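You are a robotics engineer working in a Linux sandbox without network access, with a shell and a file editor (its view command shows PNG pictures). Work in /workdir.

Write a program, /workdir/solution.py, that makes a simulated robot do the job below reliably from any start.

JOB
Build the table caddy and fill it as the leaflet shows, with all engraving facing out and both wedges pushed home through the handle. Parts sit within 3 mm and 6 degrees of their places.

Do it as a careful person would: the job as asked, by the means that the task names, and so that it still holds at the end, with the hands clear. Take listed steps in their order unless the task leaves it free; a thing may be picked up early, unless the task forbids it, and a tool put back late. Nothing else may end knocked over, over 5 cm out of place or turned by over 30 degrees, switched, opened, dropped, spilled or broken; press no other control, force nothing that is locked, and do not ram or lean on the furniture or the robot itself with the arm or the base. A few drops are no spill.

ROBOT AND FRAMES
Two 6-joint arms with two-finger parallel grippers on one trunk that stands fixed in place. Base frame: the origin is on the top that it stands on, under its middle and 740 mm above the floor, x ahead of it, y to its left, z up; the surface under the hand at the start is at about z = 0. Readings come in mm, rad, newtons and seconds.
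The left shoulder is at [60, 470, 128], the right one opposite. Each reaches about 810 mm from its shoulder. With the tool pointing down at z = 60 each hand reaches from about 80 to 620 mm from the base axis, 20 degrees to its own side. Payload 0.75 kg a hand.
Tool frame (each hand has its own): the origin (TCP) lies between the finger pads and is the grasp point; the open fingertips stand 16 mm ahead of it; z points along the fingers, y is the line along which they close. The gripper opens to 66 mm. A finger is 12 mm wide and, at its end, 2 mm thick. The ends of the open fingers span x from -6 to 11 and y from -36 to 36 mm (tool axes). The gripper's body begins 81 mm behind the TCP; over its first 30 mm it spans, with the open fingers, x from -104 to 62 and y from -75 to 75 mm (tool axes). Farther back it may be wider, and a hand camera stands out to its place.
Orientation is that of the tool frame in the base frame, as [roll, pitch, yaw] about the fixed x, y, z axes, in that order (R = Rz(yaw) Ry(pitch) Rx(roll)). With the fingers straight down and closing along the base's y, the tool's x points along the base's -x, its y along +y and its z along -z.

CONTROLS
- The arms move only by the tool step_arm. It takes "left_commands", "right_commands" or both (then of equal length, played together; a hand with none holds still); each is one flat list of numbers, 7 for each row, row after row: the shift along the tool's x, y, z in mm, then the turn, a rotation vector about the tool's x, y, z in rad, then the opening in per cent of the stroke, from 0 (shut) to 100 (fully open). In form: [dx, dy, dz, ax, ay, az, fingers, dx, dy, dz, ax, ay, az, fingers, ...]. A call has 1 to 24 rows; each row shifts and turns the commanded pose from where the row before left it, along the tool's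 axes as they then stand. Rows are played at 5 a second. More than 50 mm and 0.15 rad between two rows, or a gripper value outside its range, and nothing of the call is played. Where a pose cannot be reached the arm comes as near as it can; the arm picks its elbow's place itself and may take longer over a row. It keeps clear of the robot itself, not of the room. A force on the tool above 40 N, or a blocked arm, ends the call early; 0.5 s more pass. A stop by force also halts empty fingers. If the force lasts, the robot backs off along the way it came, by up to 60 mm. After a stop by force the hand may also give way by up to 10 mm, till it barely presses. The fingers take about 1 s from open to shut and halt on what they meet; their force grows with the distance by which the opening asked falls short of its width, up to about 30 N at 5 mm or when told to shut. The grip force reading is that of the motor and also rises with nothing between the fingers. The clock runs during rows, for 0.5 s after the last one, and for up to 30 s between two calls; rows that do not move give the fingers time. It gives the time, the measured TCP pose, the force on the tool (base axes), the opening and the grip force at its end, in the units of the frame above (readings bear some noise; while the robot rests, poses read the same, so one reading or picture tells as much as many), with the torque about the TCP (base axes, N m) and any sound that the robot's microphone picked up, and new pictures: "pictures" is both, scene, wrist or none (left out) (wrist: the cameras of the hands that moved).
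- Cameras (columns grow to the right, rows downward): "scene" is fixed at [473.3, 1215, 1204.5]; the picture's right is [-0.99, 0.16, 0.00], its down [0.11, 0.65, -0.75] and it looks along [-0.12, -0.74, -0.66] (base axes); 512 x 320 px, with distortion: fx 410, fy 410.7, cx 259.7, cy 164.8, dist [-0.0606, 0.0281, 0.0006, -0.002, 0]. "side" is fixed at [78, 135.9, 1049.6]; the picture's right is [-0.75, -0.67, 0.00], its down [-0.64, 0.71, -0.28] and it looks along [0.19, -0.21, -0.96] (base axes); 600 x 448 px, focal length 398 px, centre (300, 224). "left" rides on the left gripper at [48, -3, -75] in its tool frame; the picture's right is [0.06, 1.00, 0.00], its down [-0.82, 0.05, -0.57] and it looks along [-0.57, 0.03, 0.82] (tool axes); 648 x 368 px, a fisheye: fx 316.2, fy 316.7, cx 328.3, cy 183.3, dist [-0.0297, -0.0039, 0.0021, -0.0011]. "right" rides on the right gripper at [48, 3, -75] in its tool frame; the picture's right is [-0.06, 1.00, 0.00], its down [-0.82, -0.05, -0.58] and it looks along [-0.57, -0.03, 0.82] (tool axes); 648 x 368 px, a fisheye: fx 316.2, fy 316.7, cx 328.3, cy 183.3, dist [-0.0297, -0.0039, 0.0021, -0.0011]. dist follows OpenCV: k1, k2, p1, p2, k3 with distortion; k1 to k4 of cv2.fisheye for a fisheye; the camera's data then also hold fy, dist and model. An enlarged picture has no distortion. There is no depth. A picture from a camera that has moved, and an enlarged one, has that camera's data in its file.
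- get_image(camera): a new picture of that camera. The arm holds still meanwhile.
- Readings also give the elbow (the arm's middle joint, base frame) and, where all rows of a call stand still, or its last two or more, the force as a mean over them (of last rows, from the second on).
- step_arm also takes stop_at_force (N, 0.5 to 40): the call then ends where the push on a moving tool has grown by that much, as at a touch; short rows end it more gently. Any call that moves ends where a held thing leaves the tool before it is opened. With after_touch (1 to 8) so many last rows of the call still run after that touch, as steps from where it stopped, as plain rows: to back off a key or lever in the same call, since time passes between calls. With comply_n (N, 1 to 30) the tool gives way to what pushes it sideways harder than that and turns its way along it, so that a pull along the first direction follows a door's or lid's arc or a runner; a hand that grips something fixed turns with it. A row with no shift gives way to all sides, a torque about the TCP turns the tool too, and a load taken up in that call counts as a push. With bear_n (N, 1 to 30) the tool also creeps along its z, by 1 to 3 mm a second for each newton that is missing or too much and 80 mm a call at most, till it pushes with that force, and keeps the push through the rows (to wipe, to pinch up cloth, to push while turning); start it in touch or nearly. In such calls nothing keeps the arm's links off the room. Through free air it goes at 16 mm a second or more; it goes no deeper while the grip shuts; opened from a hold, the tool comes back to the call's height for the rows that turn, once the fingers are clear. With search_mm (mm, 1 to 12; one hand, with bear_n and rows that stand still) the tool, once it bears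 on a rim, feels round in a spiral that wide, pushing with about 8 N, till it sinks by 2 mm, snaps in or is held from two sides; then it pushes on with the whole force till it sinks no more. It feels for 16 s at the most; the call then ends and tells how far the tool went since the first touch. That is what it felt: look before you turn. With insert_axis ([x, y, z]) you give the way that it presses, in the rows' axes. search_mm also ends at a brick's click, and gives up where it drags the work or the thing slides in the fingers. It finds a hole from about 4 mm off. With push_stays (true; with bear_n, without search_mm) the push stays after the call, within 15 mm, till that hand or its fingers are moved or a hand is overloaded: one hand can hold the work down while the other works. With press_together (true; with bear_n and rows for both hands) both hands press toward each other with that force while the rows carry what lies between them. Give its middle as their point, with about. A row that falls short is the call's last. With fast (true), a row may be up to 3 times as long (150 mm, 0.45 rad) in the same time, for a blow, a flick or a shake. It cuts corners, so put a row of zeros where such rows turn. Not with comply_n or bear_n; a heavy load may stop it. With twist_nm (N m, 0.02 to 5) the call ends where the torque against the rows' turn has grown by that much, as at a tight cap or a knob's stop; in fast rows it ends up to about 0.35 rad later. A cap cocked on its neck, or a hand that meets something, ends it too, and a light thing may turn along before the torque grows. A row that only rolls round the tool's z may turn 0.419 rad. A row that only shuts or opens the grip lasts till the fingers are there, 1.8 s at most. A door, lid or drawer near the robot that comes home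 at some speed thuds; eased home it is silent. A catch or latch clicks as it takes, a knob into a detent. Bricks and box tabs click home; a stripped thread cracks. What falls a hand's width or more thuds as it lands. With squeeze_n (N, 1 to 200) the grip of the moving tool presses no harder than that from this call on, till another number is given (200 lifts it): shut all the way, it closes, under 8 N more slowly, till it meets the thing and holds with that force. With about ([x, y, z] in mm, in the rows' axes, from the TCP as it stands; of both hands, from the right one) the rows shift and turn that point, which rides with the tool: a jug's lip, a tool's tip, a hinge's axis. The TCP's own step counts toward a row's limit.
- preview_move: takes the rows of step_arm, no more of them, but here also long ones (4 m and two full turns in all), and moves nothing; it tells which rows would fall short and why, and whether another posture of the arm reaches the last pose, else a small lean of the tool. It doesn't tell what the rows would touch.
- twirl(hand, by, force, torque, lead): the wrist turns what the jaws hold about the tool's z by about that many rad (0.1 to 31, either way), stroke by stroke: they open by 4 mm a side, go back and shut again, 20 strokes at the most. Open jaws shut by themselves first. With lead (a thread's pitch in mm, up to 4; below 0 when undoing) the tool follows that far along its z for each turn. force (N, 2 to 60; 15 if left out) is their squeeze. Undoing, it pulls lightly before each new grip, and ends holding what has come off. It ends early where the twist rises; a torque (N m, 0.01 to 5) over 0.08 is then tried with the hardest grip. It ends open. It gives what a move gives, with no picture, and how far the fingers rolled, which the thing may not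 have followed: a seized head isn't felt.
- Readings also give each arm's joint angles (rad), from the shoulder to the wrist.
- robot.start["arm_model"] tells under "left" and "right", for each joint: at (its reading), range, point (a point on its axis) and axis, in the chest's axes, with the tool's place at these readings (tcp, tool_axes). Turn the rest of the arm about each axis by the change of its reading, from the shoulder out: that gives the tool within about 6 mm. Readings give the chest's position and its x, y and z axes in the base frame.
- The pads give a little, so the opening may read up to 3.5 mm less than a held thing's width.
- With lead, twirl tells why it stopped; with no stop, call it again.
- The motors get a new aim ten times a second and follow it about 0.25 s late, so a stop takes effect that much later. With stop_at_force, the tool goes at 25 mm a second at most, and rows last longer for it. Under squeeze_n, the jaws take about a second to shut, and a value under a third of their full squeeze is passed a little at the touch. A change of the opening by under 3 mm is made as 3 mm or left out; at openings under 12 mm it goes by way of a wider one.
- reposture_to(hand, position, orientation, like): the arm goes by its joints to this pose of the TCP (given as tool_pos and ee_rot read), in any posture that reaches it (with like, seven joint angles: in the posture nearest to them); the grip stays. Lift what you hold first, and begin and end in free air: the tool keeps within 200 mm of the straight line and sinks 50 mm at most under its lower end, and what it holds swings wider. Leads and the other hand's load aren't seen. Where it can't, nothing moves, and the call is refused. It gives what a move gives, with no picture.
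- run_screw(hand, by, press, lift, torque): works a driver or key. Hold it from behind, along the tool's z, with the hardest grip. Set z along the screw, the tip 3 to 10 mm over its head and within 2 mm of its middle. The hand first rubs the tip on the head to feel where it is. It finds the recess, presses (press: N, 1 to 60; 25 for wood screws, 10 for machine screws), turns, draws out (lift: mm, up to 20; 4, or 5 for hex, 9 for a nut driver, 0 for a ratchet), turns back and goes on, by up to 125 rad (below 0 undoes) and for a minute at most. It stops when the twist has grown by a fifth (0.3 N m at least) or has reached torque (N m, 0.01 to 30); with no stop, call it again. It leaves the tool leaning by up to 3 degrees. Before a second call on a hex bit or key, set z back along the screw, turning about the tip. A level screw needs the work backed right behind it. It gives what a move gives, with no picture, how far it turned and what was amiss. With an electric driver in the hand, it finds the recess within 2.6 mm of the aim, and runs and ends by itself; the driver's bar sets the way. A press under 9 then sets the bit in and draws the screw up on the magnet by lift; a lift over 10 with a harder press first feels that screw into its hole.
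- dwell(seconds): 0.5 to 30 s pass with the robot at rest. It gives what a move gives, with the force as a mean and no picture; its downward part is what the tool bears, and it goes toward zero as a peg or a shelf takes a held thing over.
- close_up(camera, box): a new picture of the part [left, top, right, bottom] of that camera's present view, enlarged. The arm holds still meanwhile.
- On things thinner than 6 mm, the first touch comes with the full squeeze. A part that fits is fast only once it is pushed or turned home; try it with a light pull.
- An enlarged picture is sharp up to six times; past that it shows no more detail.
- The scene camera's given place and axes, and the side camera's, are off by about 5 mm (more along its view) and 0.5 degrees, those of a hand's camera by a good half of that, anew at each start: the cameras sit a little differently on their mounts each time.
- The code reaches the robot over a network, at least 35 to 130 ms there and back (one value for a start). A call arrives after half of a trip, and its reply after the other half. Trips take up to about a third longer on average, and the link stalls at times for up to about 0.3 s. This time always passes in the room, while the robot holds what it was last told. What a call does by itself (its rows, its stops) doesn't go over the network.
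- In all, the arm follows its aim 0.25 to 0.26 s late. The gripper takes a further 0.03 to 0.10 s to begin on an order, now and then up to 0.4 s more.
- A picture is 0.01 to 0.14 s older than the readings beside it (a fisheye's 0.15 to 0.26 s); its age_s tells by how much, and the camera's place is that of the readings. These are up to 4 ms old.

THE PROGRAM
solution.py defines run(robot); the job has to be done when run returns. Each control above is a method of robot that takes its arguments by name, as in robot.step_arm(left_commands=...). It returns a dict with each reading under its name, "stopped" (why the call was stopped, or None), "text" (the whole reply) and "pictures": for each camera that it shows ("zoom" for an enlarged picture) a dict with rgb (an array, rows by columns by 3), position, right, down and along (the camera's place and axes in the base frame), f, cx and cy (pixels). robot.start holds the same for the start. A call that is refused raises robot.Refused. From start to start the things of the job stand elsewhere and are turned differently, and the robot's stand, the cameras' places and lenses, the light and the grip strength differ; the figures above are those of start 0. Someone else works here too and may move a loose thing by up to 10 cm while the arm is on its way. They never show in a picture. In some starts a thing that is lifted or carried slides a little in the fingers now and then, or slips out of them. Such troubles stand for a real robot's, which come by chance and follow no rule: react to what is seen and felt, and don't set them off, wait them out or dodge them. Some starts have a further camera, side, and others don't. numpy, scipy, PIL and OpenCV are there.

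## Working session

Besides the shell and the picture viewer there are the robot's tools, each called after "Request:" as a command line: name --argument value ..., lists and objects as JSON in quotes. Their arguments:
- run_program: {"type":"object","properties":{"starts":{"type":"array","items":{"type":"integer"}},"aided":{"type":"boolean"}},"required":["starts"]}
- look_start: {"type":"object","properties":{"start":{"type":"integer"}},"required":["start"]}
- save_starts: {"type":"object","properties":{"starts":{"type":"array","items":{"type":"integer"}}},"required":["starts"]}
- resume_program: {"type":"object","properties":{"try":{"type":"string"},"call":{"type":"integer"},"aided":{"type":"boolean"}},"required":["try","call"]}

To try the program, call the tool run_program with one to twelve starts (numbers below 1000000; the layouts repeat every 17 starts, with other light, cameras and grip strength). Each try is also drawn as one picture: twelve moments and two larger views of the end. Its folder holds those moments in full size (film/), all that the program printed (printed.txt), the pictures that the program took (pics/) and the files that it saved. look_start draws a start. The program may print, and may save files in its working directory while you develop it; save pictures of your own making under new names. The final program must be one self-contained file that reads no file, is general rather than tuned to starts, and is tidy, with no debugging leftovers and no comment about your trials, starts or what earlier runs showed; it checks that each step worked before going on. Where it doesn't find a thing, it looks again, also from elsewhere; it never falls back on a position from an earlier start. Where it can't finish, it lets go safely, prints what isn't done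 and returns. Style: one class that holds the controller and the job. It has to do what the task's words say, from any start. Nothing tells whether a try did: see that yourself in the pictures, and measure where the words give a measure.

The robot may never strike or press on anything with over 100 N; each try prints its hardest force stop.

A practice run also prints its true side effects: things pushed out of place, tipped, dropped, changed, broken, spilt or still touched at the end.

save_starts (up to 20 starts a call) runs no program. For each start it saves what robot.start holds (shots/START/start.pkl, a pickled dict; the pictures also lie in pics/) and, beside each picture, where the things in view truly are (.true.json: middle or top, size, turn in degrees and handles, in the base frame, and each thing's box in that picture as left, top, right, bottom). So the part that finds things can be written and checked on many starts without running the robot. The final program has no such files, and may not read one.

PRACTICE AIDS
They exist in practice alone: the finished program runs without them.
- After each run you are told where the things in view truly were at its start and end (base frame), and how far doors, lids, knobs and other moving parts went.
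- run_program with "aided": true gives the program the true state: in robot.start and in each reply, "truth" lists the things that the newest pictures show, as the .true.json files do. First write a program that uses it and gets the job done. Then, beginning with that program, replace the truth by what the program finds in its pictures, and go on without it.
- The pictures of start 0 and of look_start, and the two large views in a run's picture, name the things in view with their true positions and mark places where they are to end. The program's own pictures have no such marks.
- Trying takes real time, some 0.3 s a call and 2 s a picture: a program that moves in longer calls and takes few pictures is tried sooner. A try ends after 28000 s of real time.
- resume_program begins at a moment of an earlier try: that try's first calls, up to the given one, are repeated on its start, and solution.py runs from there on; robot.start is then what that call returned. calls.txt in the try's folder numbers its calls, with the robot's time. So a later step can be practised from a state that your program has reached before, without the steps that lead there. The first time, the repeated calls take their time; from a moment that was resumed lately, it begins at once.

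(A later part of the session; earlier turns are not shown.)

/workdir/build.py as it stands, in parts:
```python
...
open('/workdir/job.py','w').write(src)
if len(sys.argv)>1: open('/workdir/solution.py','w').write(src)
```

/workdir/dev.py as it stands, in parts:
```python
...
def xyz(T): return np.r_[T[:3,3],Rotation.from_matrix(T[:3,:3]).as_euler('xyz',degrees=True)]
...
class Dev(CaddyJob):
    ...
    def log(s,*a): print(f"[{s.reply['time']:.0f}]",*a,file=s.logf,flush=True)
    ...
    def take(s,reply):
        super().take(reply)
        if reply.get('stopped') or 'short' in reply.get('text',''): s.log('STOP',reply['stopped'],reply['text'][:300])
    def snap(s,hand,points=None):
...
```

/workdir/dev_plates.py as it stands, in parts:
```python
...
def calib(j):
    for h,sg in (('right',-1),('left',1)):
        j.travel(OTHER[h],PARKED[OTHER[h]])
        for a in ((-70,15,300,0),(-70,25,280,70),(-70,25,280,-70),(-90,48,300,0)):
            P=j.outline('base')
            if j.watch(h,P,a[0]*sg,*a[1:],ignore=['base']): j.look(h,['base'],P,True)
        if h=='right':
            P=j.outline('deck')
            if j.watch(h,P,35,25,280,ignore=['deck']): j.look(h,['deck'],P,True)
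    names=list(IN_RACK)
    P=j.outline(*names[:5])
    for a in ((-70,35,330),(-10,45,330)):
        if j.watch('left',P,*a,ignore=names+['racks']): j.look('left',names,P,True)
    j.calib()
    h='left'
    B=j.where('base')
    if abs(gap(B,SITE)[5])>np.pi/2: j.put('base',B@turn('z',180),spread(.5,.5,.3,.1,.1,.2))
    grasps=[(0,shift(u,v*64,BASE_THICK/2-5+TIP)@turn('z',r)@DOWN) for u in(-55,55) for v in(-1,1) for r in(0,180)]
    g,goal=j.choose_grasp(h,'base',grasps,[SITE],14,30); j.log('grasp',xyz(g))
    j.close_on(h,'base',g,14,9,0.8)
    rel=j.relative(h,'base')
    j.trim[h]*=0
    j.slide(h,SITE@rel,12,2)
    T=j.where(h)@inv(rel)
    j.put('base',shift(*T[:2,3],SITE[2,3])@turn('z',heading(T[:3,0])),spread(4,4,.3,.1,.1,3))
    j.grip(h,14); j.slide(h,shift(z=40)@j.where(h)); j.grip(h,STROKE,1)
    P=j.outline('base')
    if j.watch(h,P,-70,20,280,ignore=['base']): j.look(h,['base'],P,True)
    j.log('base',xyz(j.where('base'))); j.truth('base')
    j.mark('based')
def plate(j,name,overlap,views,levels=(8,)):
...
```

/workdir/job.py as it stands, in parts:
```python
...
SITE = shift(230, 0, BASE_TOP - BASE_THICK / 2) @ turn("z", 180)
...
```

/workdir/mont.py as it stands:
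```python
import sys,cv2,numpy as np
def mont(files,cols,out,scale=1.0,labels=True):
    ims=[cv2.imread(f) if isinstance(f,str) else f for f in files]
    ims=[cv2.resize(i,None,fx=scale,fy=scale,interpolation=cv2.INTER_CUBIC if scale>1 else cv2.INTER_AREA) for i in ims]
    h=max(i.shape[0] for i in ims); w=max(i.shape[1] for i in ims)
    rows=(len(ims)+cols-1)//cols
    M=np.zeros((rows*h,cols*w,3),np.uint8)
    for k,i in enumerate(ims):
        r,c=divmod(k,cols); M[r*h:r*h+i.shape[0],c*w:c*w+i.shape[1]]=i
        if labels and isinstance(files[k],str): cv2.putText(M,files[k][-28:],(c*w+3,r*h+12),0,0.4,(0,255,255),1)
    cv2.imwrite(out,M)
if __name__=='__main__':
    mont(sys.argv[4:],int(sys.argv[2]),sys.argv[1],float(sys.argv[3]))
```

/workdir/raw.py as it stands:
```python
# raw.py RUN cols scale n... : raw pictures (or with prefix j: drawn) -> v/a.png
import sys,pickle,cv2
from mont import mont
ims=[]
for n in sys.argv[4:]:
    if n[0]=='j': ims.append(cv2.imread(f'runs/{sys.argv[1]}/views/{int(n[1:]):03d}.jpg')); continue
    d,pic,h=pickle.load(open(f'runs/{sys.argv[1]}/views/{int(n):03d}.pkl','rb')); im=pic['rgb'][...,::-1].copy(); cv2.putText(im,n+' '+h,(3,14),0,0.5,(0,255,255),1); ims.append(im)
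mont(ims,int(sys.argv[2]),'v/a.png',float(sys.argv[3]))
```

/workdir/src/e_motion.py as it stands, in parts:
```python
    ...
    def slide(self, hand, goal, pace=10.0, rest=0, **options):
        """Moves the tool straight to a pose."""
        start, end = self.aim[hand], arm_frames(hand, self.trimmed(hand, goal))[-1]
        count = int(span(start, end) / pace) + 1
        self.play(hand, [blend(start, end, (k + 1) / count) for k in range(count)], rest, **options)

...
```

Request:
run_program --starts '[0,14,3]' --aided true

```text
start 0: the program ran to its end; ended at 529 s after 243 calls; force stops 0; side effects: tc handle is still touched; picture: runs/023_start0/film.png
truly, at the start (base frame, mm): caddy base middle [244.0, -34.0, 5.0], turned 148.0 degrees; caddy end wall middle [240.0, 245.0, 40.0], turned -90.0 degrees; engraved caddy wall middle [350.0, 245.0, 37.0], turned -90.0 degrees; caddy end wall middle [295.0, 245.0, 40.0], turned -90.0 degrees; engraved caddy wall middle [405.0, 245.0, 37.0], turned -90.0 degrees; caddy handle middle [460.0, 245.0, 75.0], turned -90.0 degrees; ketchup bottle middle [156.0, -211.0, 73.0], turned -103.0 degrees; mustard bottle middle [430.0, -214.0, 73.0], turned -83.0 degrees; salt shaker middle [242.0, -450.0, 44.0], turned 36.0 degrees; pepper shaker middle [558.0, -278.0, 44.0], turned 161.0 degrees; toothpick dispenser middle [518.0, -362.0, 44.0], turned -139.0 degrees; caddy deck middle [315.0, -290.0, 23.0], turned -90.0 degrees; caddy wedge middle [445.0, -102.0, 24.0], turned -90.0 degrees; menu plaque middle [445.0, 50.0, 64.0], turned -90.0 degrees; caddy leaflet middle [600.0, 28.0, 133.0], turned -91.0 degrees
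truly, at the end (base frame, mm): caddy base middle [232.0, 0.0, 5.0], turned -179.0 degrees; caddy end wall middle [328.0, 2.0, 34.0], turned -88.0 degrees; engraved caddy wall middle [233.0, -56.0, 31.0], turned 1.0 degrees; caddy end wall middle [136.0, -3.0, 34.0], turned -89.0 degrees; engraved caddy wall middle [230.0, 56.0, 31.0], turned -179.0 degrees; caddy handle middle [232.0, 2.0, 69.0], turned -179.0 degrees; ketchup bottle middle [156.0, -211.0, 73.0], turned -103.0 degrees; mustard bottle middle [430.0, -214.0, 73.0], turned -83.0 degrees; salt shaker middle [242.0, -450.0, 44.0], turned 36.0 degrees; pepper shaker middle [558.0, -278.0, 44.0], turned 161.0 degrees; toothpick dispenser middle [518.0, -362.0, 44.0], turned -139.0 degrees; caddy deck middle [315.0, -290.0, 23.0], turned -90.0 degrees; caddy wedge middle [445.0, -37.0, 24.0], turned -90.0 degrees; caddy wedge middle [445.0, -102.0, 24.0], turned -90.0 degrees; menu plaque middle [445.0, 50.0, 64.0], turned -90.0 degrees; caddy leaflet middle [600.0, 28.0, 133.0], turned -91.0 degrees

start 14: the program ran to its end; ended at 318 s after 142 calls; force stops 0; side effects: tc end0 is still touched; picture: runs/023_start14/film.png
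truly, at the start (base frame, mm): caddy base middle [205.0, -32.0, 5.0], turned -122.0 degrees; caddy end wall middle [240.0, 245.0, 40.0], turned -90.0 degrees; engraved caddy wall middle [350.0, 245.0, 37.0], turned -90.0 degrees; caddy end wall middle [295.0, 245.0, 40.0], turned -90.0 degrees; engraved caddy wall middle [405.0, 245.0, 37.0], turned -90.0 degrees; caddy handle middle [460.0, 245.0, 75.0], turned -90.0 degrees; ketchup bottle middle [599.0, -408.0, 73.0], turned -123.0 degrees; mustard bottle middle [427.0, -210.0, 73.0], turned 170.0 degrees; salt shaker middle [516.0, -280.0, 44.0], turned -1.0 degrees; pepper shaker middle [292.0, -569.0, 44.0], turned 107.0 degrees; toothpick dispenser middle [267.0, -444.0, 44.0], turned -74.0 degrees; caddy deck middle [315.0, -290.0, 23.0], turned -90.0 degrees; caddy wedge middle [445.0, -37.0, 24.0], turned -90.0 degrees; caddy wedge middle [445.0, -102.0, 24.0], turned -90.0 degrees; menu plaque middle [445.0, 50.0, 64.0], turned -90.0 degrees; caddy leaflet middle [593.0, 41.0, 133.0], turned -95.0 degrees
truly, at the end (base frame, mm): caddy base middle [225.0, 8.0, 5.0], turned -178.0 degrees; caddy end wall middle [322.0, 10.0, 42.0], turned -89.0 degrees; engraved caddy wall middle [350.0, 245.0, 37.0], turned -90.0 degrees; caddy end wall middle [295.0, 245.0, 40.0], turned -90.0 degrees; engraved caddy wall middle [405.0, 245.0, 37.0], turned -90.0 degrees; caddy handle middle [225.0, 8.0, 69.0], turned -178.0 degrees; ketchup bottle middle [599.0, -408.0, 73.0], turned -123.0 degrees; mustard bottle middle [427.0, -210.0, 73.0], turned 170.0 degrees; salt shaker middle [516.0, -280.0, 44.0], turned -1.0 degrees; pepper shaker middle [292.0, -569.0, 44.0], turned 107.0 degrees; toothpick dispenser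 middle [267.0, -444.0, 44.0], turned -74.0 degrees; caddy deck middle [315.0, -290.0, 23.0], turned -90.0 degrees; caddy wedge middle [445.0, -37.0, 24.0], turned -90.0 degrees; caddy wedge middle [445.0, -102.0, 24.0], turned -90.0 degrees; menu plaque middle [445.0, 50.0, 64.0], turned -90.0 degrees; caddy leaflet middle [593.0, 41.0, 133.0], turned -95.0 degrees

start 3: the program ran to its end; ended at 408 s after 178 calls; force stops 0; side effects: tc handle is still touched; picture: runs/023_start3/film.png
truly, at the start (base frame, mm): caddy base middle [194.0, -79.0, 5.0], turned -29.0 degrees; caddy end wall middle [190.0, 195.0, 40.0], turned -90.0 degrees; engraved caddy wall middle [300.0, 195.0, 37.0], turned -90.0 degrees; caddy end wall middle [245.0, 195.0, 40.0], turned -90.0 degrees; engraved caddy wall middle [355.0, 195.0, 37.0], turned -90.0 degrees; caddy handle middle [410.0, 195.0, 75.0], turned -90.0 degrees; ketchup bottle middle [201.0, -594.0, 73.0], turned -132.0 degrees; mustard bottle middle [383.0, -552.0, 73.0], turned 131.0 degrees; salt shaker middle [566.0, -514.0, 44.0], turned 27.0 degrees; pepper shaker middle [414.0, -239.0, 44.0], turned 66.0 degrees; toothpick dispenser middle [531.0, -310.0, 44.0], turned -9.0 degrees; caddy deck middle [265.0, -340.0, 23.0], turned -90.0 degrees; caddy wedge middle [395.0, -87.0, 24.0], turned -90.0 degrees; caddy wedge middle [395.0, -152.0, 24.0], turned -90.0 degrees; menu plaque middle [395.0, 0.0, 64.0], turned -90.0 degrees; folded orange t-shirt middle [279.0, 833.0, 52.0], turned -90.0 degrees
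truly, at the end (base frame, mm): caddy base middle [218.0, 0.0, 5.0], turned -5.0 degrees; caddy end wall middle [190.0, 195.0, 40.0], turned -90.0 degrees; engraved caddy wall middle [300.0, 195.0, 37.0], turned -90.0 degrees; caddy end wall middle [245.0, 195.0, 40.0], turned -90.0 degrees; engraved caddy wall middle [355.0, 195.0, 37.0], turned -90.0 degrees; caddy handle middle [216.0, -1.0, 76.0], turned 174.0 degrees; ketchup bottle middle [201.0, -594.0, 73.0], turned -132.0 degrees; mustard bottle middle [383.0, -552.0, 73.0], turned 131.0 degrees; salt shaker middle [566.0, -514.0, 44.0], turned 27.0 degrees; pepper shaker middle [414.0, -239.0, 44.0], turned 66.0 degrees; toothpick dispenser middle [531.0, -310.0, 44.0], turned -9.0 degrees; caddy deck middle [265.0, -340.0, 23.0], turned -90.0 degrees; caddy wedge middle [395.0, -87.0, 24.0], turned -90.0 degrees; caddy wedge middle [395.0, -152.0, 24.0], turned -90.0 degrees; menu plaque middle [395.0, 0.0, 64.0], turned -90.0 degrees; caddy leaflet middle [559.0, -31.0, 133.0], turned -89.0 degrees
```

```bash
cd /workdir && for s in 0 14 3; do echo == $s; grep -v -E "run left|miss|fit " runs/023_start$s/log.txt | cut -c1-200 | sed -n '/MARK based/,$p'; done
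```

```text
== 0
[88] MARK based call 39
[88] handle grasp [  0. 119.  -0.  90.   0.   0.] goal [230.77   0.03  10.47  89.99   0.02 179.66]
[110] opening 4.8 29.5 [ 0.14 -0.39 -3.13  0.15  0.38  0.17]
[122] watch True
[122] handle vs place [-3.33 29.39  1.2   0.61  0.56 -0.64] in parent [ 0.83  2.06 -0.22  0.45 -0.09  0.19]
[130] watch True
[130] handle vs place [-2.3  28.05  1.61  0.76  0.39 -0.39] in parent [ 0.83  1.81 -0.27  0.81 -0.1   0.32]
[156] ENTER handle 8 0 True
[156] handle vs place [ 0.8   1.21  1.38 -0.51 -0.08  0.13] in parent [ 1.02  1.8  -0.37  0.91 -0.13  0.3 ]
[158] F [2.1, -5.9, 8.1]
[158] handle vs place [ 0.39 -0.53 -2.12  0.   -0.07  0.03] in parent [ 1.02  1.8  -0.37  0.91 -0.13  0.3 ]
[164] handle vs place [ 0.04 -0.3   0.   -0.14  0.02  0.01] in parent [ 0.04 -0.3   0.   -0.14  0.02  0.01]
[164] MARK handle call 74
[164] first end wall grasp [ -15.47   50.04   -0.    -90.      0.   -160.  ] goal [327.64  -0.13  10.49  90.02   0.06 -90.22]
[188] opening 4.4 30.3 [-0.36  0.53  1.13  0.25  0.04 -0.52]
[199] watch True
[199] first end wall vs place [-3.99 27.05 -0.99  0.11 -0.53 -0.25] in parent [ 0.18  0.61 -0.17 -0.15 -0.1   0.19]
[202] watch True
[202] first end wall vs place [-4.43 26.84 -1.41  0.11 -0.49 -0.18] in parent [-0.68  0.23 -0.23 -0.14 -0.05  0.16]
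[217] ENTER first end wall 8 0 False
[217] first end wall vs place [ 0.51  8.92 -0.82  0.35 -0.35  0.23] in parent [-0.66  0.23 -0.24 -0.12 -0.1   0.17]
[228] ENTER first end wall 8 1 True
[228] first end wall vs place [-0.08  2.33  0.32 -0.03 -0.34 -0.59] in parent [-0.74  0.21 -0.25 -0.13 -0.04  0.15]
[229] F [2.6, -0.5, 7.5]
[229] first end wall vs place [ 0.57  0.2  -0.45  0.13 -0.29 -0.42] in parent [-0.74  0.21 -0.25 -0.13 -0.04  0.15]
[234] first end wall vs place [ 0.01 -0.37 -0.03 -0.05 -0.02 -0.04] in parent [ 0.01 -0.37 -0.03 -0.05 -0.02 -0.04]
[234] MARK first_end_wall call 108
[234] second end wall grasp [ -15.47   50.04   -0.    -90.      0.   -160.  ] goal [134.84   1.1   10.43  90.01   0.06 -90.24]
[253] opening 4.4 30.4 [ 0.45 -1.05  1.78 -0.03  0.24 -0.5 ]
[267] watch True
[267] second end wall vs place [-1.35 20.36 -0.61  0.29 -0.68 -0.96] in parent [ 1.21  1.46  0.09 -0.08 -0.25  0.04]
[270] watch True
[270] second end wall vs place [-0.96 21.05 -0.81  0.29 -0.56 -0.8 ] in parent [ 1.73  2.04 -0.   -0.17 -0.17  0.08]
[300] ENTER second end wall 8 0 True
[300] second end wall vs place [-0.65  1.62  0.13  0.    0.35 -0.59] in parent [ 1.7   1.76  0.02 -0.13 -0.19  0.06]
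[302] F [1.1, 0.6, 5.7]
[302] second end wall vs place [ 0.09  0.14 -0.02  0.21  0.31 -0.3 ] in parent [ 1.7   1.76  0.02 -0.13 -0.19  0.06]
[308] second end wall vs place [-0.   -0.23 -0.12  0.07  0.04  0.01] in parent [-0.   -0.23 -0.12  0.07  0.04  0.01]
[308] MARK second_end_wall call 141
[308] second long wall grasp [ 0. 52. -0. 90.  0.  0.] goal [ 232.01   54.55   10.5    89.94    0.02 -179.18]
[335] opening 4.4 29.9 [ 0.81  0.16 -1.44 -0.12  0.14  0.04]
[347] watch True
[347] second long wall vs place [-4.46 68.41  2.36 -0.53 -0.17 -0.31] in parent [ 0.28  1.28 -0.03 -0.22 -0.37  0.14]
[353] watch True
[353] second long wall vs place [-4.27 68.31  1.81 -0.48  0.01 -0.15] in parent [ 0.34  1.4   0.01 -0.28 -0.11  0.36]
[363] ENTER second long wall 50 0 True
[363] second long wall vs place [ 0.74 43.12  1.27 -0.42 -0.   -0.01] in parent [ 0.48  1.48 -0.02 -0.23 -0.11  0.37]
[366] second long wall vs place [ 0.4  16.08  0.62  0.04 -0.08 -0.28] in parent [ 0.46  1.47 -0.02 -0.23 -0.1   0.39]
[387] ENTER second long wall 8 0 True
[387] second long wall vs place [ 0.2   2.41  0.71 -0.36  0.01  0.12] in parent [ 0.48  1.5  -0.01 -0.21 -0.08  0.4 ]
[388] F [1.2, -1.1, 1.4]
[388] second long wall vs place [-0.    1.14  0.19 -0.13  0.02  0.01] in parent [ 0.48  1.5  -0.01 -0.21 -0.08  0.4 ]
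[393] second long wall vs place [ 0.   -0.78 -0.04  0.15  0.    0.01] in parent [ 0.   -0.78 -0.04  0.15  0.    0.01]
[393] MARK second_long_wall call 182
[393] first long wall grasp [  0.  52.  -0. -90.   0. 180.] goal [233.94 -57.04  10.35  90.05  -0.05   0.93]
[417] opening 4.4 30.1 [-1.16  0.4   0.37  0.17  0.23  0.04]
[430] watch True
[430] first long wall vs place [ 4.47 69.24 -2.22  0.62 -0.29  0.18] in parent [ 1.57  1.33 -0.04  0.28  0.13 -0.31]
[434] watch True
[434] first long wall vs place [ 4.42 68.89 -2.11  0.47 -0.34  0.25] in parent [ 1.51  1.25 -0.09  0.13 -0.01 -0.23]
[469] ENTER first long wall 50 0 True
[469] first long wall vs place [-0.8  40.84 -1.87  0.96 -0.03 -0.17] in parent [ 1.49  1.14 -0.07  0.   -0.02 -0.23]
[472] first long wall vs place [-0.09 13.65  0.41  0.36  0.03  0.05] in parent [ 1.36  1.25 -0.08  0.04 -0.02 -0.22]
[522] ENTER first long wall 8 0 True
[522] first long wall vs place [-0.08  3.65 -0.73  0.32 -0.22  0.2 ] in parent [ 1.13  1.01 -0.05 -0.08 -0.09 -0.18]
[523] F [1.1, -3.0, 4.4]
[523] first long wall vs place [-0.08  2.07 -0.52  0.21 -0.22  0.2 ] in parent [ 1.13  1.01 -0.05 -0.08 -0.09 -0.18]
[529] first long wall vs place [ 0.01 -0.36  0.02 -0.07  0.   -0.1 ] in parent [ 0.01 -0.36  0.02 -0.07  0.   -0.1 ]
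[529] MARK first_long_wall call 243
== 14
[92] MARK based call 41
[92] handle grasp [  0. 119.  -0.  90.   0.   0.] goal [ 232.68    4.86   10.44   90.02    0.   -177.88]
[115] opening 4.8 33.1 [ 0.23  0.44 -0.13  0.34 -0.01  0.09]
[127] watch True
[127] handle vs place [-6.   20.1   0.74 -0.07  0.3  -0.26] in parent [-0.86 -0.3  -0.37  0.6  -0.05  0.11]
[139] watch True
[139] handle vs place [-4.91 18.96  0.91 -0.1   0.2  -0.07] in parent [-0.53 -0.2  -0.55  0.68 -0.02  0.21]
[153] ENTER handle 8 0 True
[153] handle vs place [ 1.11  0.52  1.32 -0.47  0.03  0.33] in parent [-0.25 -0.31 -0.7   0.99 -0.07  0.4 ]
[154] F [1.5, -2.7, 7.5]
[154] handle vs place [ 0.41 -0.42 -1.11 -0.07  0.08  0.17] in parent [-0.25 -0.31 -0.7   0.99 -0.07  0.4 ]
[159] handle vs place [-0.19 -0.33  0.08 -0.12  0.08  0.  ] in parent [-0.19 -0.33  0.08 -0.12  0.08  0.  ]
[159] MARK handle call 72
[159] first end wall grasp [ -15.47   50.04   -0.    -90.      0.   -160.  ] goal [327.53   8.73  10.63  90.12   0.01 -87.86]
[185] opening 4.4 32.9 [ 1.21  0.06  0.28 -0.03  0.1  -0.1 ]
[197] watch True
[197] first end wall vs place [-5.86 19.47 -2.55  0.26  0.12 -1.11] in parent [ 0.15 -0.15  0.   -0.05  0.18 -0.11]
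[200] watch True
[200] first end wall vs place [-4.56 19.43 -2.48  0.17 -0.05 -0.65] in parent [ 0.96 -0.19  0.01 -0.13 -0.04  0.24]
[211] ENTER first end wall 8 0 False
[211] first end wall vs place [-0.49  6.22 -0.19  0.07  0.06 -0.07] in parent [ 0.2  -0.47 -0.08 -0.07 -0.05  0.13]
[251] ENTER first end wall 8 1 False
[251] first end wall vs place [-1.43 11.6  -1.27  0.35  0.36  0.86] in parent [ 1.23  3.4  -0.22 -0.27 -0.36 -1.11]
[298] ENTER first end wall 8 2 False
[298] first end wall vs place [ 0.69  9.39 -0.23  0.28 -0.33  0.24] in parent [ 0.44  1.61 -0.25 -0.29 -0.19 -0.9 ]
[318] ENTER first end wall 8 3 False
[318] first end wall vs place [ 0.56  7.79 -0.88  0.22 -0.37  0.69] in parent [-0.1   0.31 -0.38 -0.27 -0.17 -0.51]
[318] Traceback (most recent call last):
  File "solution.py", line 6, in run
    try: body(j)
         ~~~~^^^
  File "solution.py", line 69, in body
    plate(j,'first end wall',15,[(45,55,300),(90,55,300)])
    ~~~~~^^^^^^^^^^^^^^^^^^^^^^^^^^^^^^^^^^^^^^^^^^^^^^^^^
  File "solution.py", line 58, in plate
    else: raise RuntimeError('not entered')
          ^^^^^^^^^^^^^^^^^^^^^^^^^^^^^^^^^
RuntimeError: not entered

== 3
[88] MARK based call 40
[88] handle grasp [  0. 119.  -0.  90.   0.   0.] goal [218.01  -1.12  10.48  90.     0.02 174.87]
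[113] opening 4.8 33.5 [-0.65  0.93  0.13  0.27 -0.14  0.91]
[124] watch True
[124] handle vs place [-4.22 17.73  7.17 -1.53 -1.93  0.41] in parent [ 1.1   1.63  0.51 -2.03 -0.06  0.66]
[131] watch True
[131] handle vs place [-5.47 16.36  8.98 -1.72 -1.89  0.17] in parent [ 0.44  0.92  1.4  -1.95  0.01  0.5 ]
[200] ENTER handle 8 0 False
[200] handle vs place [ 2.23  7.61 -0.21 -0.04 -0.88  0.05] in parent [ 0.74  1.01  1.27 -1.69 -0.01  0.7 ]
[269] ENTER handle 8 1 False
[269] handle vs place [ 1.41  7.01 -0.77 -0.03 -0.87 -0.37] in parent [ 0.52  0.99  1.23 -1.5   0.    0.6 ]
[338] ENTER handle 8 2 False
[338] handle vs place [-2.83  7.96 -0.28  0.36 -0.65 -0.44] in parent [ 0.34  1.02  1.15 -1.38 -0.02  0.47]
[408] ENTER handle 8 3 False
[408] handle vs place [ 1.65  7.33 -1.05 -0.04 -0.9  -0.2 ] in parent [ 0.4   1.06  1.08 -1.21 -0.01  0.55]
[408] Traceback (most recent call last):
  File "solution.py", line 6, in run
    try: body(j)
         ~~~~^^^
  File "solution.py", line 68, in body
    plate(j,'handle',22,[(60,55,330),(150,55,330)])
    ~~~~~^^^^^^^^^^^^^^^^^^^^^^^^^^^^^^^^^^^^^^^^^^
  File "solution.py", line 58, in plate
    else: raise RuntimeError('not entered')
          ^^^^^^^^^^^^^^^^^^^^^^^^^^^^^^^^^
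RuntimeError: not entered
```

```bash
cd /workdir && sed -n '/MARK based/,$p' runs/023_start3/log.txt | grep -v "miss" | cut -c1-160 | sed -n 8,48p; grep "off \[" runs/023_start3/log.txt; sed -n '/MARK handle/,$p' runs/023_start14/log.txt | grep -v "run left"| cut -c1-160 | sed -n 8,60p
```

```text
[124] watch True
[124] fit 15 right rough {'handle': (0.98, 223), 'first end wall': (0.93, 103), 'second end wall': (0.99, 37), 'plaque': (0.85, 42), 'base': (0.99, 414)} 0.27s
[124] handle vs place [-4.22 17.73  7.17 -1.53 -1.93  0.41] in parent [ 1.1   1.63  0.51 -2.03 -0.06  0.66]
[131] watch True
[131] fit 16 right  {'handle': (1.0, 246), 'first end wall': (1.0, 52), 'base': (0.99, 511)} 0.10s
[131] handle vs place [-5.47 16.36  8.98 -1.72 -1.89  0.17] in parent [ 0.44  0.92  1.4  -1.95  0.01  0.5 ]
[134]    run left err [ 9.37  2.43 -2.78] [-1.76 -0.4  -2.49] q [ 1.3  -1.07  2.34 -0.46 -3.04  3.87] F [1.6, -1.4, 5.2]
[137]    run left err [-2.25  1.54 -2.53] [ 0.62  0.12 -1.16] q [-0.21  0.06  0.37  0.05  0.2   0.95] F [0.4, 0.8, 2.9]
[140]    run left err [-0.14 -0.53  1.47] [-0.13  0.11 -0.91] q [ 0.04  0.   -0.28 -0.19  0.2   0.96] F [-0.3, -0.7, 1.7]
[142]    run left err [-0.35  0.48  0.74] [-0.11 -0.18 -0.89] q [-0.06 -0.26  0.29  0.1  -0.19  0.82] F [0.9, -0.4, 1.9]
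[145]    run left err [-0.26  0.87  0.14] [-0.15 -0.12 -0.6 ] q [-0.01 -0.34  0.53  0.03 -0.37  0.59] F [1.7, -0.2, 2.1]
[148]    run left err [-0.35 -0.33 -0.35] [ 0.06 -0.2  -0.89] q [-0.12  0.05 -0.01  0.18 -0.05  0.75] F [0.2, -0.1, -0.4]
[148] fit 17 right  {'handle': (0.99, 246), 'first end wall': (1.0, 52), 'base': (0.98, 481)} 0.11s
[151]    run left err [0.81 0.49 0.03] [-0.02  0.19 -0.8 ] q [ 0.2  -0.01  0.01 -0.23  0.05  1.03] F [0.6, -0.3, 1.4]
[154]    run left err [ 0.2   0.8  -1.81] [ 0.31 -0.37 -0.77] q [-0.12  0.03  0.3   0.43 -0.15  0.61] F [-1.2, 2.9, -0.4]
[157]    run left err [ 0.52 -0.1  -0.9 ] [-0.08 -0.21 -1.02] q [ 0.   -0.03  0.22  0.12 -0.33  1.01] F [-0.1, -0.5, 1.3]
[159]    run left err [-0.48  0.19 -0.67] [ 0.09  0.18 -1.03] q [ 0.03  0.05  0.04 -0.18  0.06  1.07] F [1.6, -0.5, 2.7]
[162]    run left err [ 0.21  0.59 -1.48] [ 0.13 -0.   -0.9 ] q [ 0.04  0.02  0.25  0.   -0.15  0.95] F [-0.2, 1.8, 0.3]
[165]    run left err [-0.19  0.21  0.51] [-0.06 -0.09 -1.02] q [-0.02 -0.13  0.12  0.02 -0.07  1.  ] F [0.3, -0.2, 1.8]
[165] fit 18 right  {'handle': (1.0, 248), 'first end wall': (1.0, 53), 'base': (0.98, 482)} 0.11s
[168]    run left err [ 0.77 -0.75 -1.17] [ 0.14  0.02 -1.02] q [ 0.07  0.34 -0.33 -0.02  0.13  1.09] F [0.6, -1.4, 1.7]
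[171]    run left err [-0.05  0.37  0.  ] [ 0.06 -0.14 -0.91] q [-0.04 -0.07  0.11  0.11 -0.03  0.86] F [2.1, -0.4, 1.6]
[174]    run left err [-0.15 -0.03 -0.39] [ 0.01 -0.13 -0.79] q [-0.05 -0.02  0.11  0.09 -0.12  0.73] F [-0.1, -0.7, 2.4]
[176]    run left err [-0.45 -0.43  0.01] [ 0.12 -0.14 -0.79] q [-0.12  0.11 -0.18  0.15  0.14  0.65] F [1.6, -1.3, 1.9]
[179]    run left err [-1.04 -0.53  0.52] [-0.15  0.01 -0.86] q [-0.1  -0.08  0.03 -0.09 -0.09  0.77] F [0.6, -1.3, 1.6]
[182]    run left err [ 0.24  1.75 -1.29] [ 0.26  0.06 -0.79] q [ 0.1  -0.11  0.42 -0.01 -0.04  0.89] F [-0.9, 3.3, -0.1]
[182] fit 19 right  {'handle': (1.0, 247), 'first end wall': (1.0, 53), 'base': (0.98, 489)} 0.10s
[185]    run left err [ 0.1  -0.42 -0.87] [ 0.01  0.05 -0.83] q [ 0.03  0.13 -0.05 -0.08 -0.05  0.86] F [0.5, 2.7, 0.2]
[188]    run left err [-0.32  1.09  0.1 ] [-0.11 -0.05 -0.83] q [ 0.02 -0.35  0.55 -0.03 -0.33  0.85] F [0.5, -0.3, 0.4]
[190]    run left err [-0.01  0.58 -2.59] [ 0.39 -0.12 -0.92] q [-0.06  0.19  0.17  0.21 -0.03  0.84] F [-0.7, 4.1, -0.4]
[193]    run left err [ 0.6  -0.11 -0.18] [-0.18 -0.05 -0.94] q [ 0.09 -0.07  0.15 -0.06 -0.26  1.04] F [-0.1, -1.0, 2.5]
[196]    run left err [ 0.49 -0.11 -0.27] [ 0.13  0.03 -0.83] q [ 0.06  0.16 -0.22 -0.03  0.18  0.89] F [0.3, -1.5, 2.5]
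[198]    run left err [-1.21  0.2   0.31] [-0.11 -0.05 -0.83] q [-0.12 -0.23  0.31 -0.02 -0.21  0.71] F [-1.2, 0.0, 1.9]
[198] fit 20 right  {'handle': (0.99, 247), 'first end wall': (1.0, 53), 'base': (0.98, 476)} 0.13s
[200] fit 21 right  {'handle': (1.0, 249), 'first end wall': (1.0, 53), 'base': (0.98, 473)} 0.11s
[200] ENTER handle 8 0 False
[200] handle vs place [ 2.23  7.61 -0.21 -0.04 -0.88  0.05] in parent [ 0.74  1.01  1.27 -1.69 -0.01  0.7 ]
[203]    run left err [ 0.62 -0.04 -0.39] [ 0.05  0.02 -0.95] q [ 0.08  0.1  -0.09 -0.05  0.04  1.04] F [0.5, -1.4, 1.9]
[206]    run left err [-0.3   0.77  0.39] [-0.08 -0.08 -0.72] q [-0.01 -0.26  0.36  0.02 -0.19  0.71] F [0.4, 0.5, 1.6]
[209]    run left err [ 0.22 -0.14 -1.3 ] [ 0.04 -0.09 -0.83] q [-0.01  0.08  0.13  0.07 -0.2   0.82] F [0.3, -0.2, 2.3]
[212]    run left err [ 0.12 -0.44 -1.39] [ 0.22 -0.   -0.83] q [-0.02  0.29 -0.21  0.04  0.13  0.81] F [0.4, -0.9, 2.0]
[58] left off [ 0.41 -0.34 -0.34 -1.47  0.1  -2.2 ] flex [-0.15  0.63  1.74  4.46] mount [ 1.81 -1.22  2.69 -0.14 -0.14 -0.16] +- [0.67 0.64 0.71] play [-0.01 -0.08 -0.03 -0.02 -0.05  0.05]
[58] right off [ 1.28 -0.96  0.22 -0.7  -1.68 -1.53] flex [0.81 0.64 6.15 4.39] mount [-0.71  1.88 -1.62  0.2  -0.03 -0.05] +- [0.68 0.73 0.92] play [ 0.28 -0.04 -0.    0.02  0.06  0.  ]
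[197] fit 22 right rough {'handle': (0.91, 39), 'first end wall': (0.92, 86), 'base': (0.94, 117)} 0.25s
[197] first end wall vs place [-5.86 19.47 -2.55  0.26  0.12 -1.11] in parent [ 0.15 -0.15  0.   -0.05  0.18 -0.11]
[200] watch True
[200] fit 23 right  {'handle': (1.0, 52), 'first end wall': (0.93, 76), 'base': (0.92, 138)} 0.07s
[200] first end wall vs place [-4.56 19.43 -2.48  0.17 -0.05 -0.65] in parent [ 0.96 -0.19  0.01 -0.13 -0.04  0.24]
[203]       miss 6.71
[206]       miss 1.09
[209]       miss 0.39
[209] fit 24 right  {'handle': (0.45, 79), 'first end wall': (0.92, 77), 'base': (0.81, 160)} 0.08s
[209] fit 24 right rough {'handle': (0.92, 79), 'first end wall': (0.92, 79), 'base': (0.76, 166)} 0.24s
[209]       miss 0.5
[211] fit 25 right  {'handle': (0.95, 79), 'first end wall': (0.94, 79), 'base': (0.94, 155)} 0.07s
[211] ENTER first end wall 8 0 False
[211] first end wall vs place [-0.49  6.22 -0.19  0.07  0.06 -0.07] in parent [ 0.2  -0.47 -0.08 -0.07 -0.05  0.13]
[214]       miss 0.47
[217]       miss 1.23
[220]       miss 1.3
[222]       miss 0.45
[222] fit 26 right  {'handle': (0.96, 80), 'first end wall': (0.08, 75), 'base': (0.75, 172)} 0.09s
[222] fit 26 right rough {'handle': (0.97, 79), 'first end wall': (0.87, 75), 'base': (0.85, 154)} 0.28s
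[222] fit 26 right rough {'handle': (0.97, 80), 'first end wall': (0.8, 93), 'base': (0.84, 152)} 0.17s
[222]       miss 4.07
[226]       miss 2.25
[229]       miss 2.32
[232]       miss 2.24
[234]       miss 1.48
[237]       miss 1.34
[240]       miss 2.9
[240] fit 27 right  {'handle': (0.95, 83), 'first end wall': (0.89, 89), 'base': (0.9, 136)} 0.08s
[240]       miss 3.2
[243]       miss 0.54
[246]       miss 0.8
[249]       miss 0.52
[249] fit 28 right  {'handle': (0.96, 83), 'first end wall': (0.9, 88), 'base': (0.84, 173)} 0.09s
[249]       miss 0.45
[251] fit 29 right  {'handle': (0.84, 83), 'first end wall': (0.65, 88), 'base': (0.81, 173)} 0.06s
[251] fit 29 right rough {'handle': (0.84, 83), 'first end wall': (0.86, 87), 'base': (0.8, 175)} 0.22s
[251] ENTER first end wall 8 1 False
[251] first end wall vs place [-1.43 11.6  -1.27  0.35  0.36  0.86] in parent [ 1.23  3.4  -0.22 -0.27 -0.36 -1.11]
[254]       miss 2.6
[257]       miss 2.13
[260]       miss 2.09
[263]       miss 0.55
[263] fit 30 right  {'handle': (0.41, 81), 'first end wall': (0.07, 87), 'base': (0.48, 173)} 0.08s
[263] fit 30 right rough {'handle': (0.95, 79), 'first end wall': (0.91, 87), 'base': (0.84, 171)} 0.25s
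[263]       miss 2.37
[266]       miss 2.31
[269]       miss 0.59
[272]       miss 0.65
[275]       miss 0.82
[278]       miss 0.83
[280]       miss 0.6
[280] fit 31 right  {'handle': (0.1, 79), 'first end wall': (0.73, 89), 'base': (0.34, 160)} 0.08s
```

```bash
cd /workdir && grep -E "run left|STOP" runs/023_start3/log.txt | head -8 | cut -c1-200; python3 raw.py 023_start14 4 0.6 j22 j23 j24 j25 j26 j27 j29 j30
```

```text
[68]    run left err [ 6.92  2.26 -2.49] [ 0.72 -0.8   0.06] q [ 0.4   0.34 -0.18  0.87  0.47  0.3 ] F [1.4, -6.8, 9.5]
[71]    run left err [-1.27  0.62 -6.  ] [ 0.42  0.12 -0.07] q [-0.09  0.47  0.23 -0.08 -0.28 -0.02] F [-0.2, 6.7, 0.5]
[73]    run left err [ 0.33  0.06 -1.78] [-0.12  0.24 -0.18] q [ 0.12 -0.11  0.56 -0.25 -0.54  0.32] F [0.2, -0.5, 1.2]
[81] STOP None time: 81.2
[104]    run left err [15.66 -4.66 -8.55] [-1.78 -0.11 -2.96] q [ 1.37  2.48 -2.08 -1.43 -1.54  4.51] F [0.7, -0.1, 1.3]
[106]    run left err [0.78 1.43 0.27] [ 0.01 -0.14 -1.26] q [ 0.17 -0.14  0.16  0.09 -0.13  1.41] F [1.0, 0.9, 1.8]
[109]    run left err [-0.63  0.63 -0.34] [ 0.01 -0.2  -1.37] q [-0.04 -0.28  0.48  0.13 -0.36  1.31] F [-0.1, 1.4, 2.6]
[134]    run left err [ 9.37  2.43 -2.78] [-1.76 -0.4  -2.49] q [ 1.3  -1.07  2.34 -0.46 -3.04  3.87] F [1.6, -1.4, 5.2]
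```

View /workdir/v/a.png

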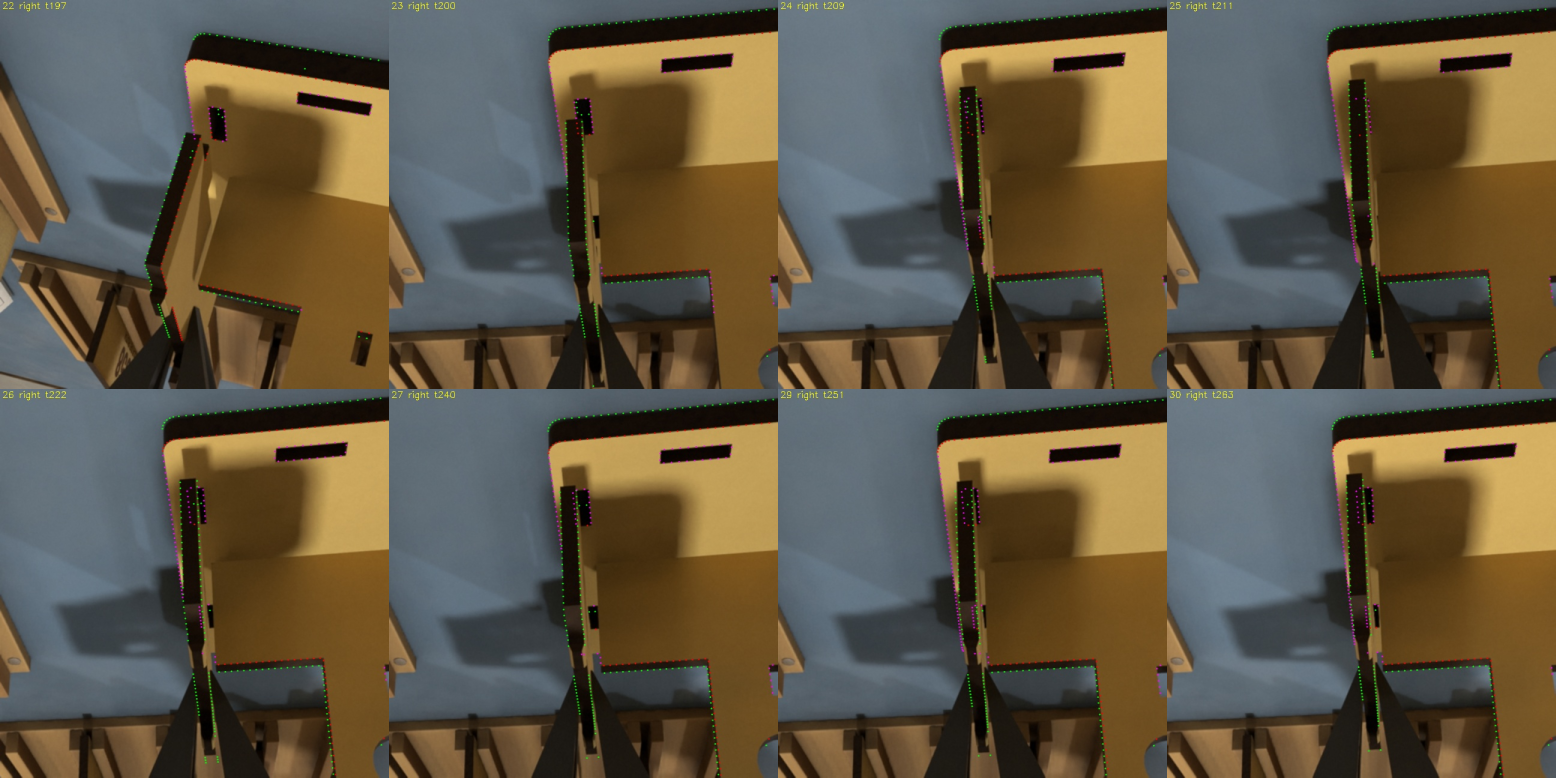

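```bash
cd /workdir && grep -A14 "STOP" runs/023_start3/log.txt | cut -c1-200; grep -h -i "short" runs/*/printed.txt runs/*/log.txt | cut -c1-300 | sort | uniq -c | sort -rn | head
```

```text
[81] STOP None time: 81.2
left_tool_pos: [153.9, -69.5, 13.5]
left_ee_rot: [3.13, 0.028, 3.039]
left_wrist_force: [1.0, -1.8, 0.5]
left_mean force: [0.32, -0.51, 0.18]
left_torque: [-0.06, -0.07, -0.06]
left_opening: 14.4
left_gripper_force: 0.1
left_joint angles: [1.408, 0.813, 0.0, 1.021, -0.031, 1.314, 1.314]
l
[88] fit 13 left rough {'base': (0.97, 476)} 0.18s
[88] base [218.02  -1.12   5.38   0.     0.02 174.87]
[88]    truth caddy base [218.0, 0.0, 5.0] -5.0 0
[88] MARK based call 40
[88] handle grasp [  0. 119.  -0.  90.   0.   0.] goal [218.01  -1.12  10.48  90.     0.02 174.87]
```

```bash
cd /workdir && sed -n 28,41p runs/023_start3/calls.txt; sed -n '/grasp \[/,/MARK based/p' runs/023_start3/log.txt | head -12 | cut -c1-150; python3 - <<'E'
s=open('/workdir/dev.py').read()
s=s.replace("s.log('STOP',reply['stopped'],reply['text'][:300])","s.log('STOP',reply['stopped'],[l for l in reply['text'].split('\\n') if not l.startswith(('left_','right_','chest','time'))])")
open('/workdir/dev.py','w').write(s)
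open('/workdir/solution.py','w').write(open('/workdir/dev_plates.py').read().replace("    plate(j,'handle',22","    return\n    plate(j,'handle',22").replace("    j.slide(h,SITE@rel,12,2)\n","    j.slide(h,SITE@rel,12,2); j.log(j.reply['text'],list(j.reply),xyz(j.aim[h]))\n"))
E
```

```text
28 62.8 s close_up
29 65.0 s step_arm
30 67.8 s step_arm
31 70.6 s step_arm
32 73.3 s step_arm
33 74.5 s step_arm
34 76.2 s step_arm
35 79.8 s step_arm
36 81.2 s step_arm
37 83.0 s step_arm
38 84.3 s step_arm
39 88.3 s step_arm
40 88.4 s close_up
41 90.0 s step_arm
[58] grasp [ 55.   64.   16.1 180.    0.   -0. ]
[63] fit 12 left  {'base': (1.0, 380)} 0.05s
[68]    run left err [ 6.92  2.26 -2.49] [ 0.72 -0.8   0.06] q [ 0.4   0.34 -0.18  0.87  0.47  0.3 ] F [1.4, -6.8, 9.5]
[68]       miss 7.55
[71]    run left err [-1.27  0.62 -6.  ] [ 0.42  0.12 -0.07] q [-0.09  0.47  0.23 -0.08 -0.28 -0.02] F [-0.2, 6.7, 0.5]
[71]       miss 2.0
[73]    run left err [ 0.33  0.06 -1.78] [-0.12  0.24 -0.18] q [ 0.12 -0.11  0.56 -0.25 -0.54  0.32] F [0.2, -0.5, 1.2]
[73]       miss 0.59
[81] STOP None time: 81.2
left_tool_pos: [153.9, -69.5, 13.5]
left_ee_rot: [3.13, 0.028, 3.039]
left_wrist_force: [1.0, -1.8, 0.5]
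```

Request:
run_program --starts '[3]' --aided true

```text
start 3: the program ran to its end; ended at 92 s after 41 calls; force stops 0; side effects: none; picture: runs/024_start3/film.png
truly, at the start (base frame, mm): caddy base middle [194.0, -79.0, 5.0], turned -29.0 degrees; caddy end wall middle [190.0, 195.0, 40.0], turned -90.0 degrees; engraved caddy wall middle [300.0, 195.0, 37.0], turned -90.0 degrees; caddy end wall middle [245.0, 195.0, 40.0], turned -90.0 degrees; engraved caddy wall middle [355.0, 195.0, 37.0], turned -90.0 degrees; caddy handle middle [410.0, 195.0, 75.0], turned -90.0 degrees; ketchup bottle middle [201.0, -594.0, 73.0], turned -132.0 degrees; mustard bottle middle [383.0, -552.0, 73.0], turned 131.0 degrees; salt shaker middle [566.0, -514.0, 44.0], turned 27.0 degrees; pepper shaker middle [414.0, -239.0, 44.0], turned 66.0 degrees; toothpick dispenser middle [531.0, -310.0, 44.0], turned -9.0 degrees; caddy deck middle [265.0, -340.0, 23.0], turned -90.0 degrees; caddy wedge middle [395.0, -87.0, 24.0], turned -90.0 degrees; caddy wedge middle [395.0, -152.0, 24.0], turned -90.0 degrees; menu plaque middle [395.0, 0.0, 64.0], turned -90.0 degrees; folded orange t-shirt middle [279.0, 833.0, 52.0], turned -90.0 degrees
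truly, at the end (base frame, mm): caddy base middle [217.0, -1.0, 5.0], turned -5.0 degrees; caddy end wall middle [190.0, 195.0, 40.0], turned -90.0 degrees; engraved caddy wall middle [300.0, 195.0, 37.0], turned -90.0 degrees; caddy end wall middle [245.0, 195.0, 40.0], turned -90.0 degrees; engraved caddy wall middle [355.0, 195.0, 37.0], turned -90.0 degrees; caddy handle middle [410.0, 195.0, 75.0], turned -90.0 degrees; ketchup bottle middle [201.0, -594.0, 73.0], turned -132.0 degrees; mustard bottle middle [383.0, -552.0, 73.0], turned 131.0 degrees; salt shaker middle [566.0, -514.0, 44.0], turned 27.0 degrees; pepper shaker middle [414.0, -239.0, 44.0], turned 66.0 degrees; toothpick dispenser middle [531.0, -310.0, 44.0], turned -9.0 degrees; caddy deck middle [265.0, -340.0, 23.0], turned -90.0 degrees; caddy wedge middle [395.0, -87.0, 24.0], turned -90.0 degrees; caddy wedge middle [395.0, -152.0, 24.0], turned -90.0 degrees; menu plaque middle [395.0, 0.0, 64.0], turned -90.0 degrees; caddy leaflet middle [559.0, -31.0, 133.0], turned -89.0 degrees
```

```bash
cd /workdir && sed -n '/grasp \[/,/MARK based/p' runs/024_start3/log.txt | cut -c1-700
```

```text
[58] grasp [ 55.   64.   16.1 180.    0.   -0. ]
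[63] fit 12 left  {'base': (0.99, 391)} 0.05s
[68]    run left err [ 8.43  3.53 -2.51] [ 0.73 -0.93 -0.04] q [ 0.52 -0.14  0.76  1.01  0.01  0.5 ] F [0.8, 5.6, 6.9]
[68]       miss 9.46
[71]    run left err [-2.85 -0.01 -6.1 ] [ 0.34  0.05 -0.01] q [-0.27  0.56  0.08 -0.02 -0.3  -0.26] F [0.1, 6.5, 0.5]
[71]       miss 2.87
[74]    run left err [-1.74  0.07 -8.7 ] [ 0.28  0.08 -0.17] q [-0.15  0.56  0.57 -0.05 -0.84  0.02] F [0.1, -9.2, 2.3]
[74]       miss 2.9
[76]    run left err [-0.35 -0.65  0.2 ] [ 0.09 -0.01 -0.2 ] q [-0.05  0.41 -0.83  0.02  0.52  0.16] F [-0.2, -1.1, 1.6]
[76]       miss 0.71
[83] time: 83.1
left_tool_pos: [157.1, -69.1, 14.1]
left_ee_rot: [3.124, 0.031, 3.047]
left_wrist_force: [-4.2, -9.1, 6.7]
left_mean force: [-3.83, -9.32, 7.49]
left_torque: [0.05, 0.1, -0.08]
left_opening: 6.4
left_gripper_force: 32.6
left_joint angles: [1.405, 0.817, 0.0, 1.011, -0.035, 1.323, 1.319]
left_elbow: [103.0, 213.9, 290.1]
right_tool_pos: [258.2, -334.8, 299.2]
right_ee_rot: [3.136, -0.026, -2.66]
right_wrist_force: [0.4, -1.1, 0.8]
right_mean force: [-0.04, -0.63, -0.32]
right_torque: [-0.04, -0.03, 0.01]
right_opening: 66.0
right_gripper_force: 0.0
right_joint angles: [0.592, -0.351, 0.0, 1.689, 0.009, 1.829, 0.112]
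right_elbow: [21.0, -496.0, 430.1]
left joints allow a turn about the tool's z of: [4.363, -1.745]
chest position: [-0.0, -0.1, 127.9]
chest axes: [[1.0, 0.0, 0.0], [0.0, 1.0, 0.0], [0.0, 0.0, 1.0]] ['stopped', 'text', 'time', 'left_tool_pos', 'left_ee_rot', 'left_wrist_force', 'left_mean force', 'left_torque', 'left_opening', 'left_gripper_force', 'left_joint angles', 'left_elbow', 'right_tool_pos', 'right_ee_rot', 'right_wrist_force', 'right_mean force', 'right_torque', 'right_opening', 'right_gripper_force', 'right_joint angles', 'right_elbow', "left joints allow a turn about the tool's z of", 'chest position', 'chest axes', 'truth', 'pictures'] [177.09 -62.83  16.21 178.91   1.5  177.31]
[85] STOP None ["left hand out of reach, approached as far as the arm can: row 1 (row 1: the arm can't take that pose from this posture; short by 0.0 mm and 0.052 rad)", "left joints allow a turn about the tool's z of: [4.363, -1.745]"]
[92] fit 13 left rough {'base': (0.92, 544)} 0.22s
[92] base [216.88  -1.58   5.38   0.     0.01 174.93]
[92]    truth caddy base [217.0, -1.0, 5.0] -5.0 0
[92] MARK based call 41
```

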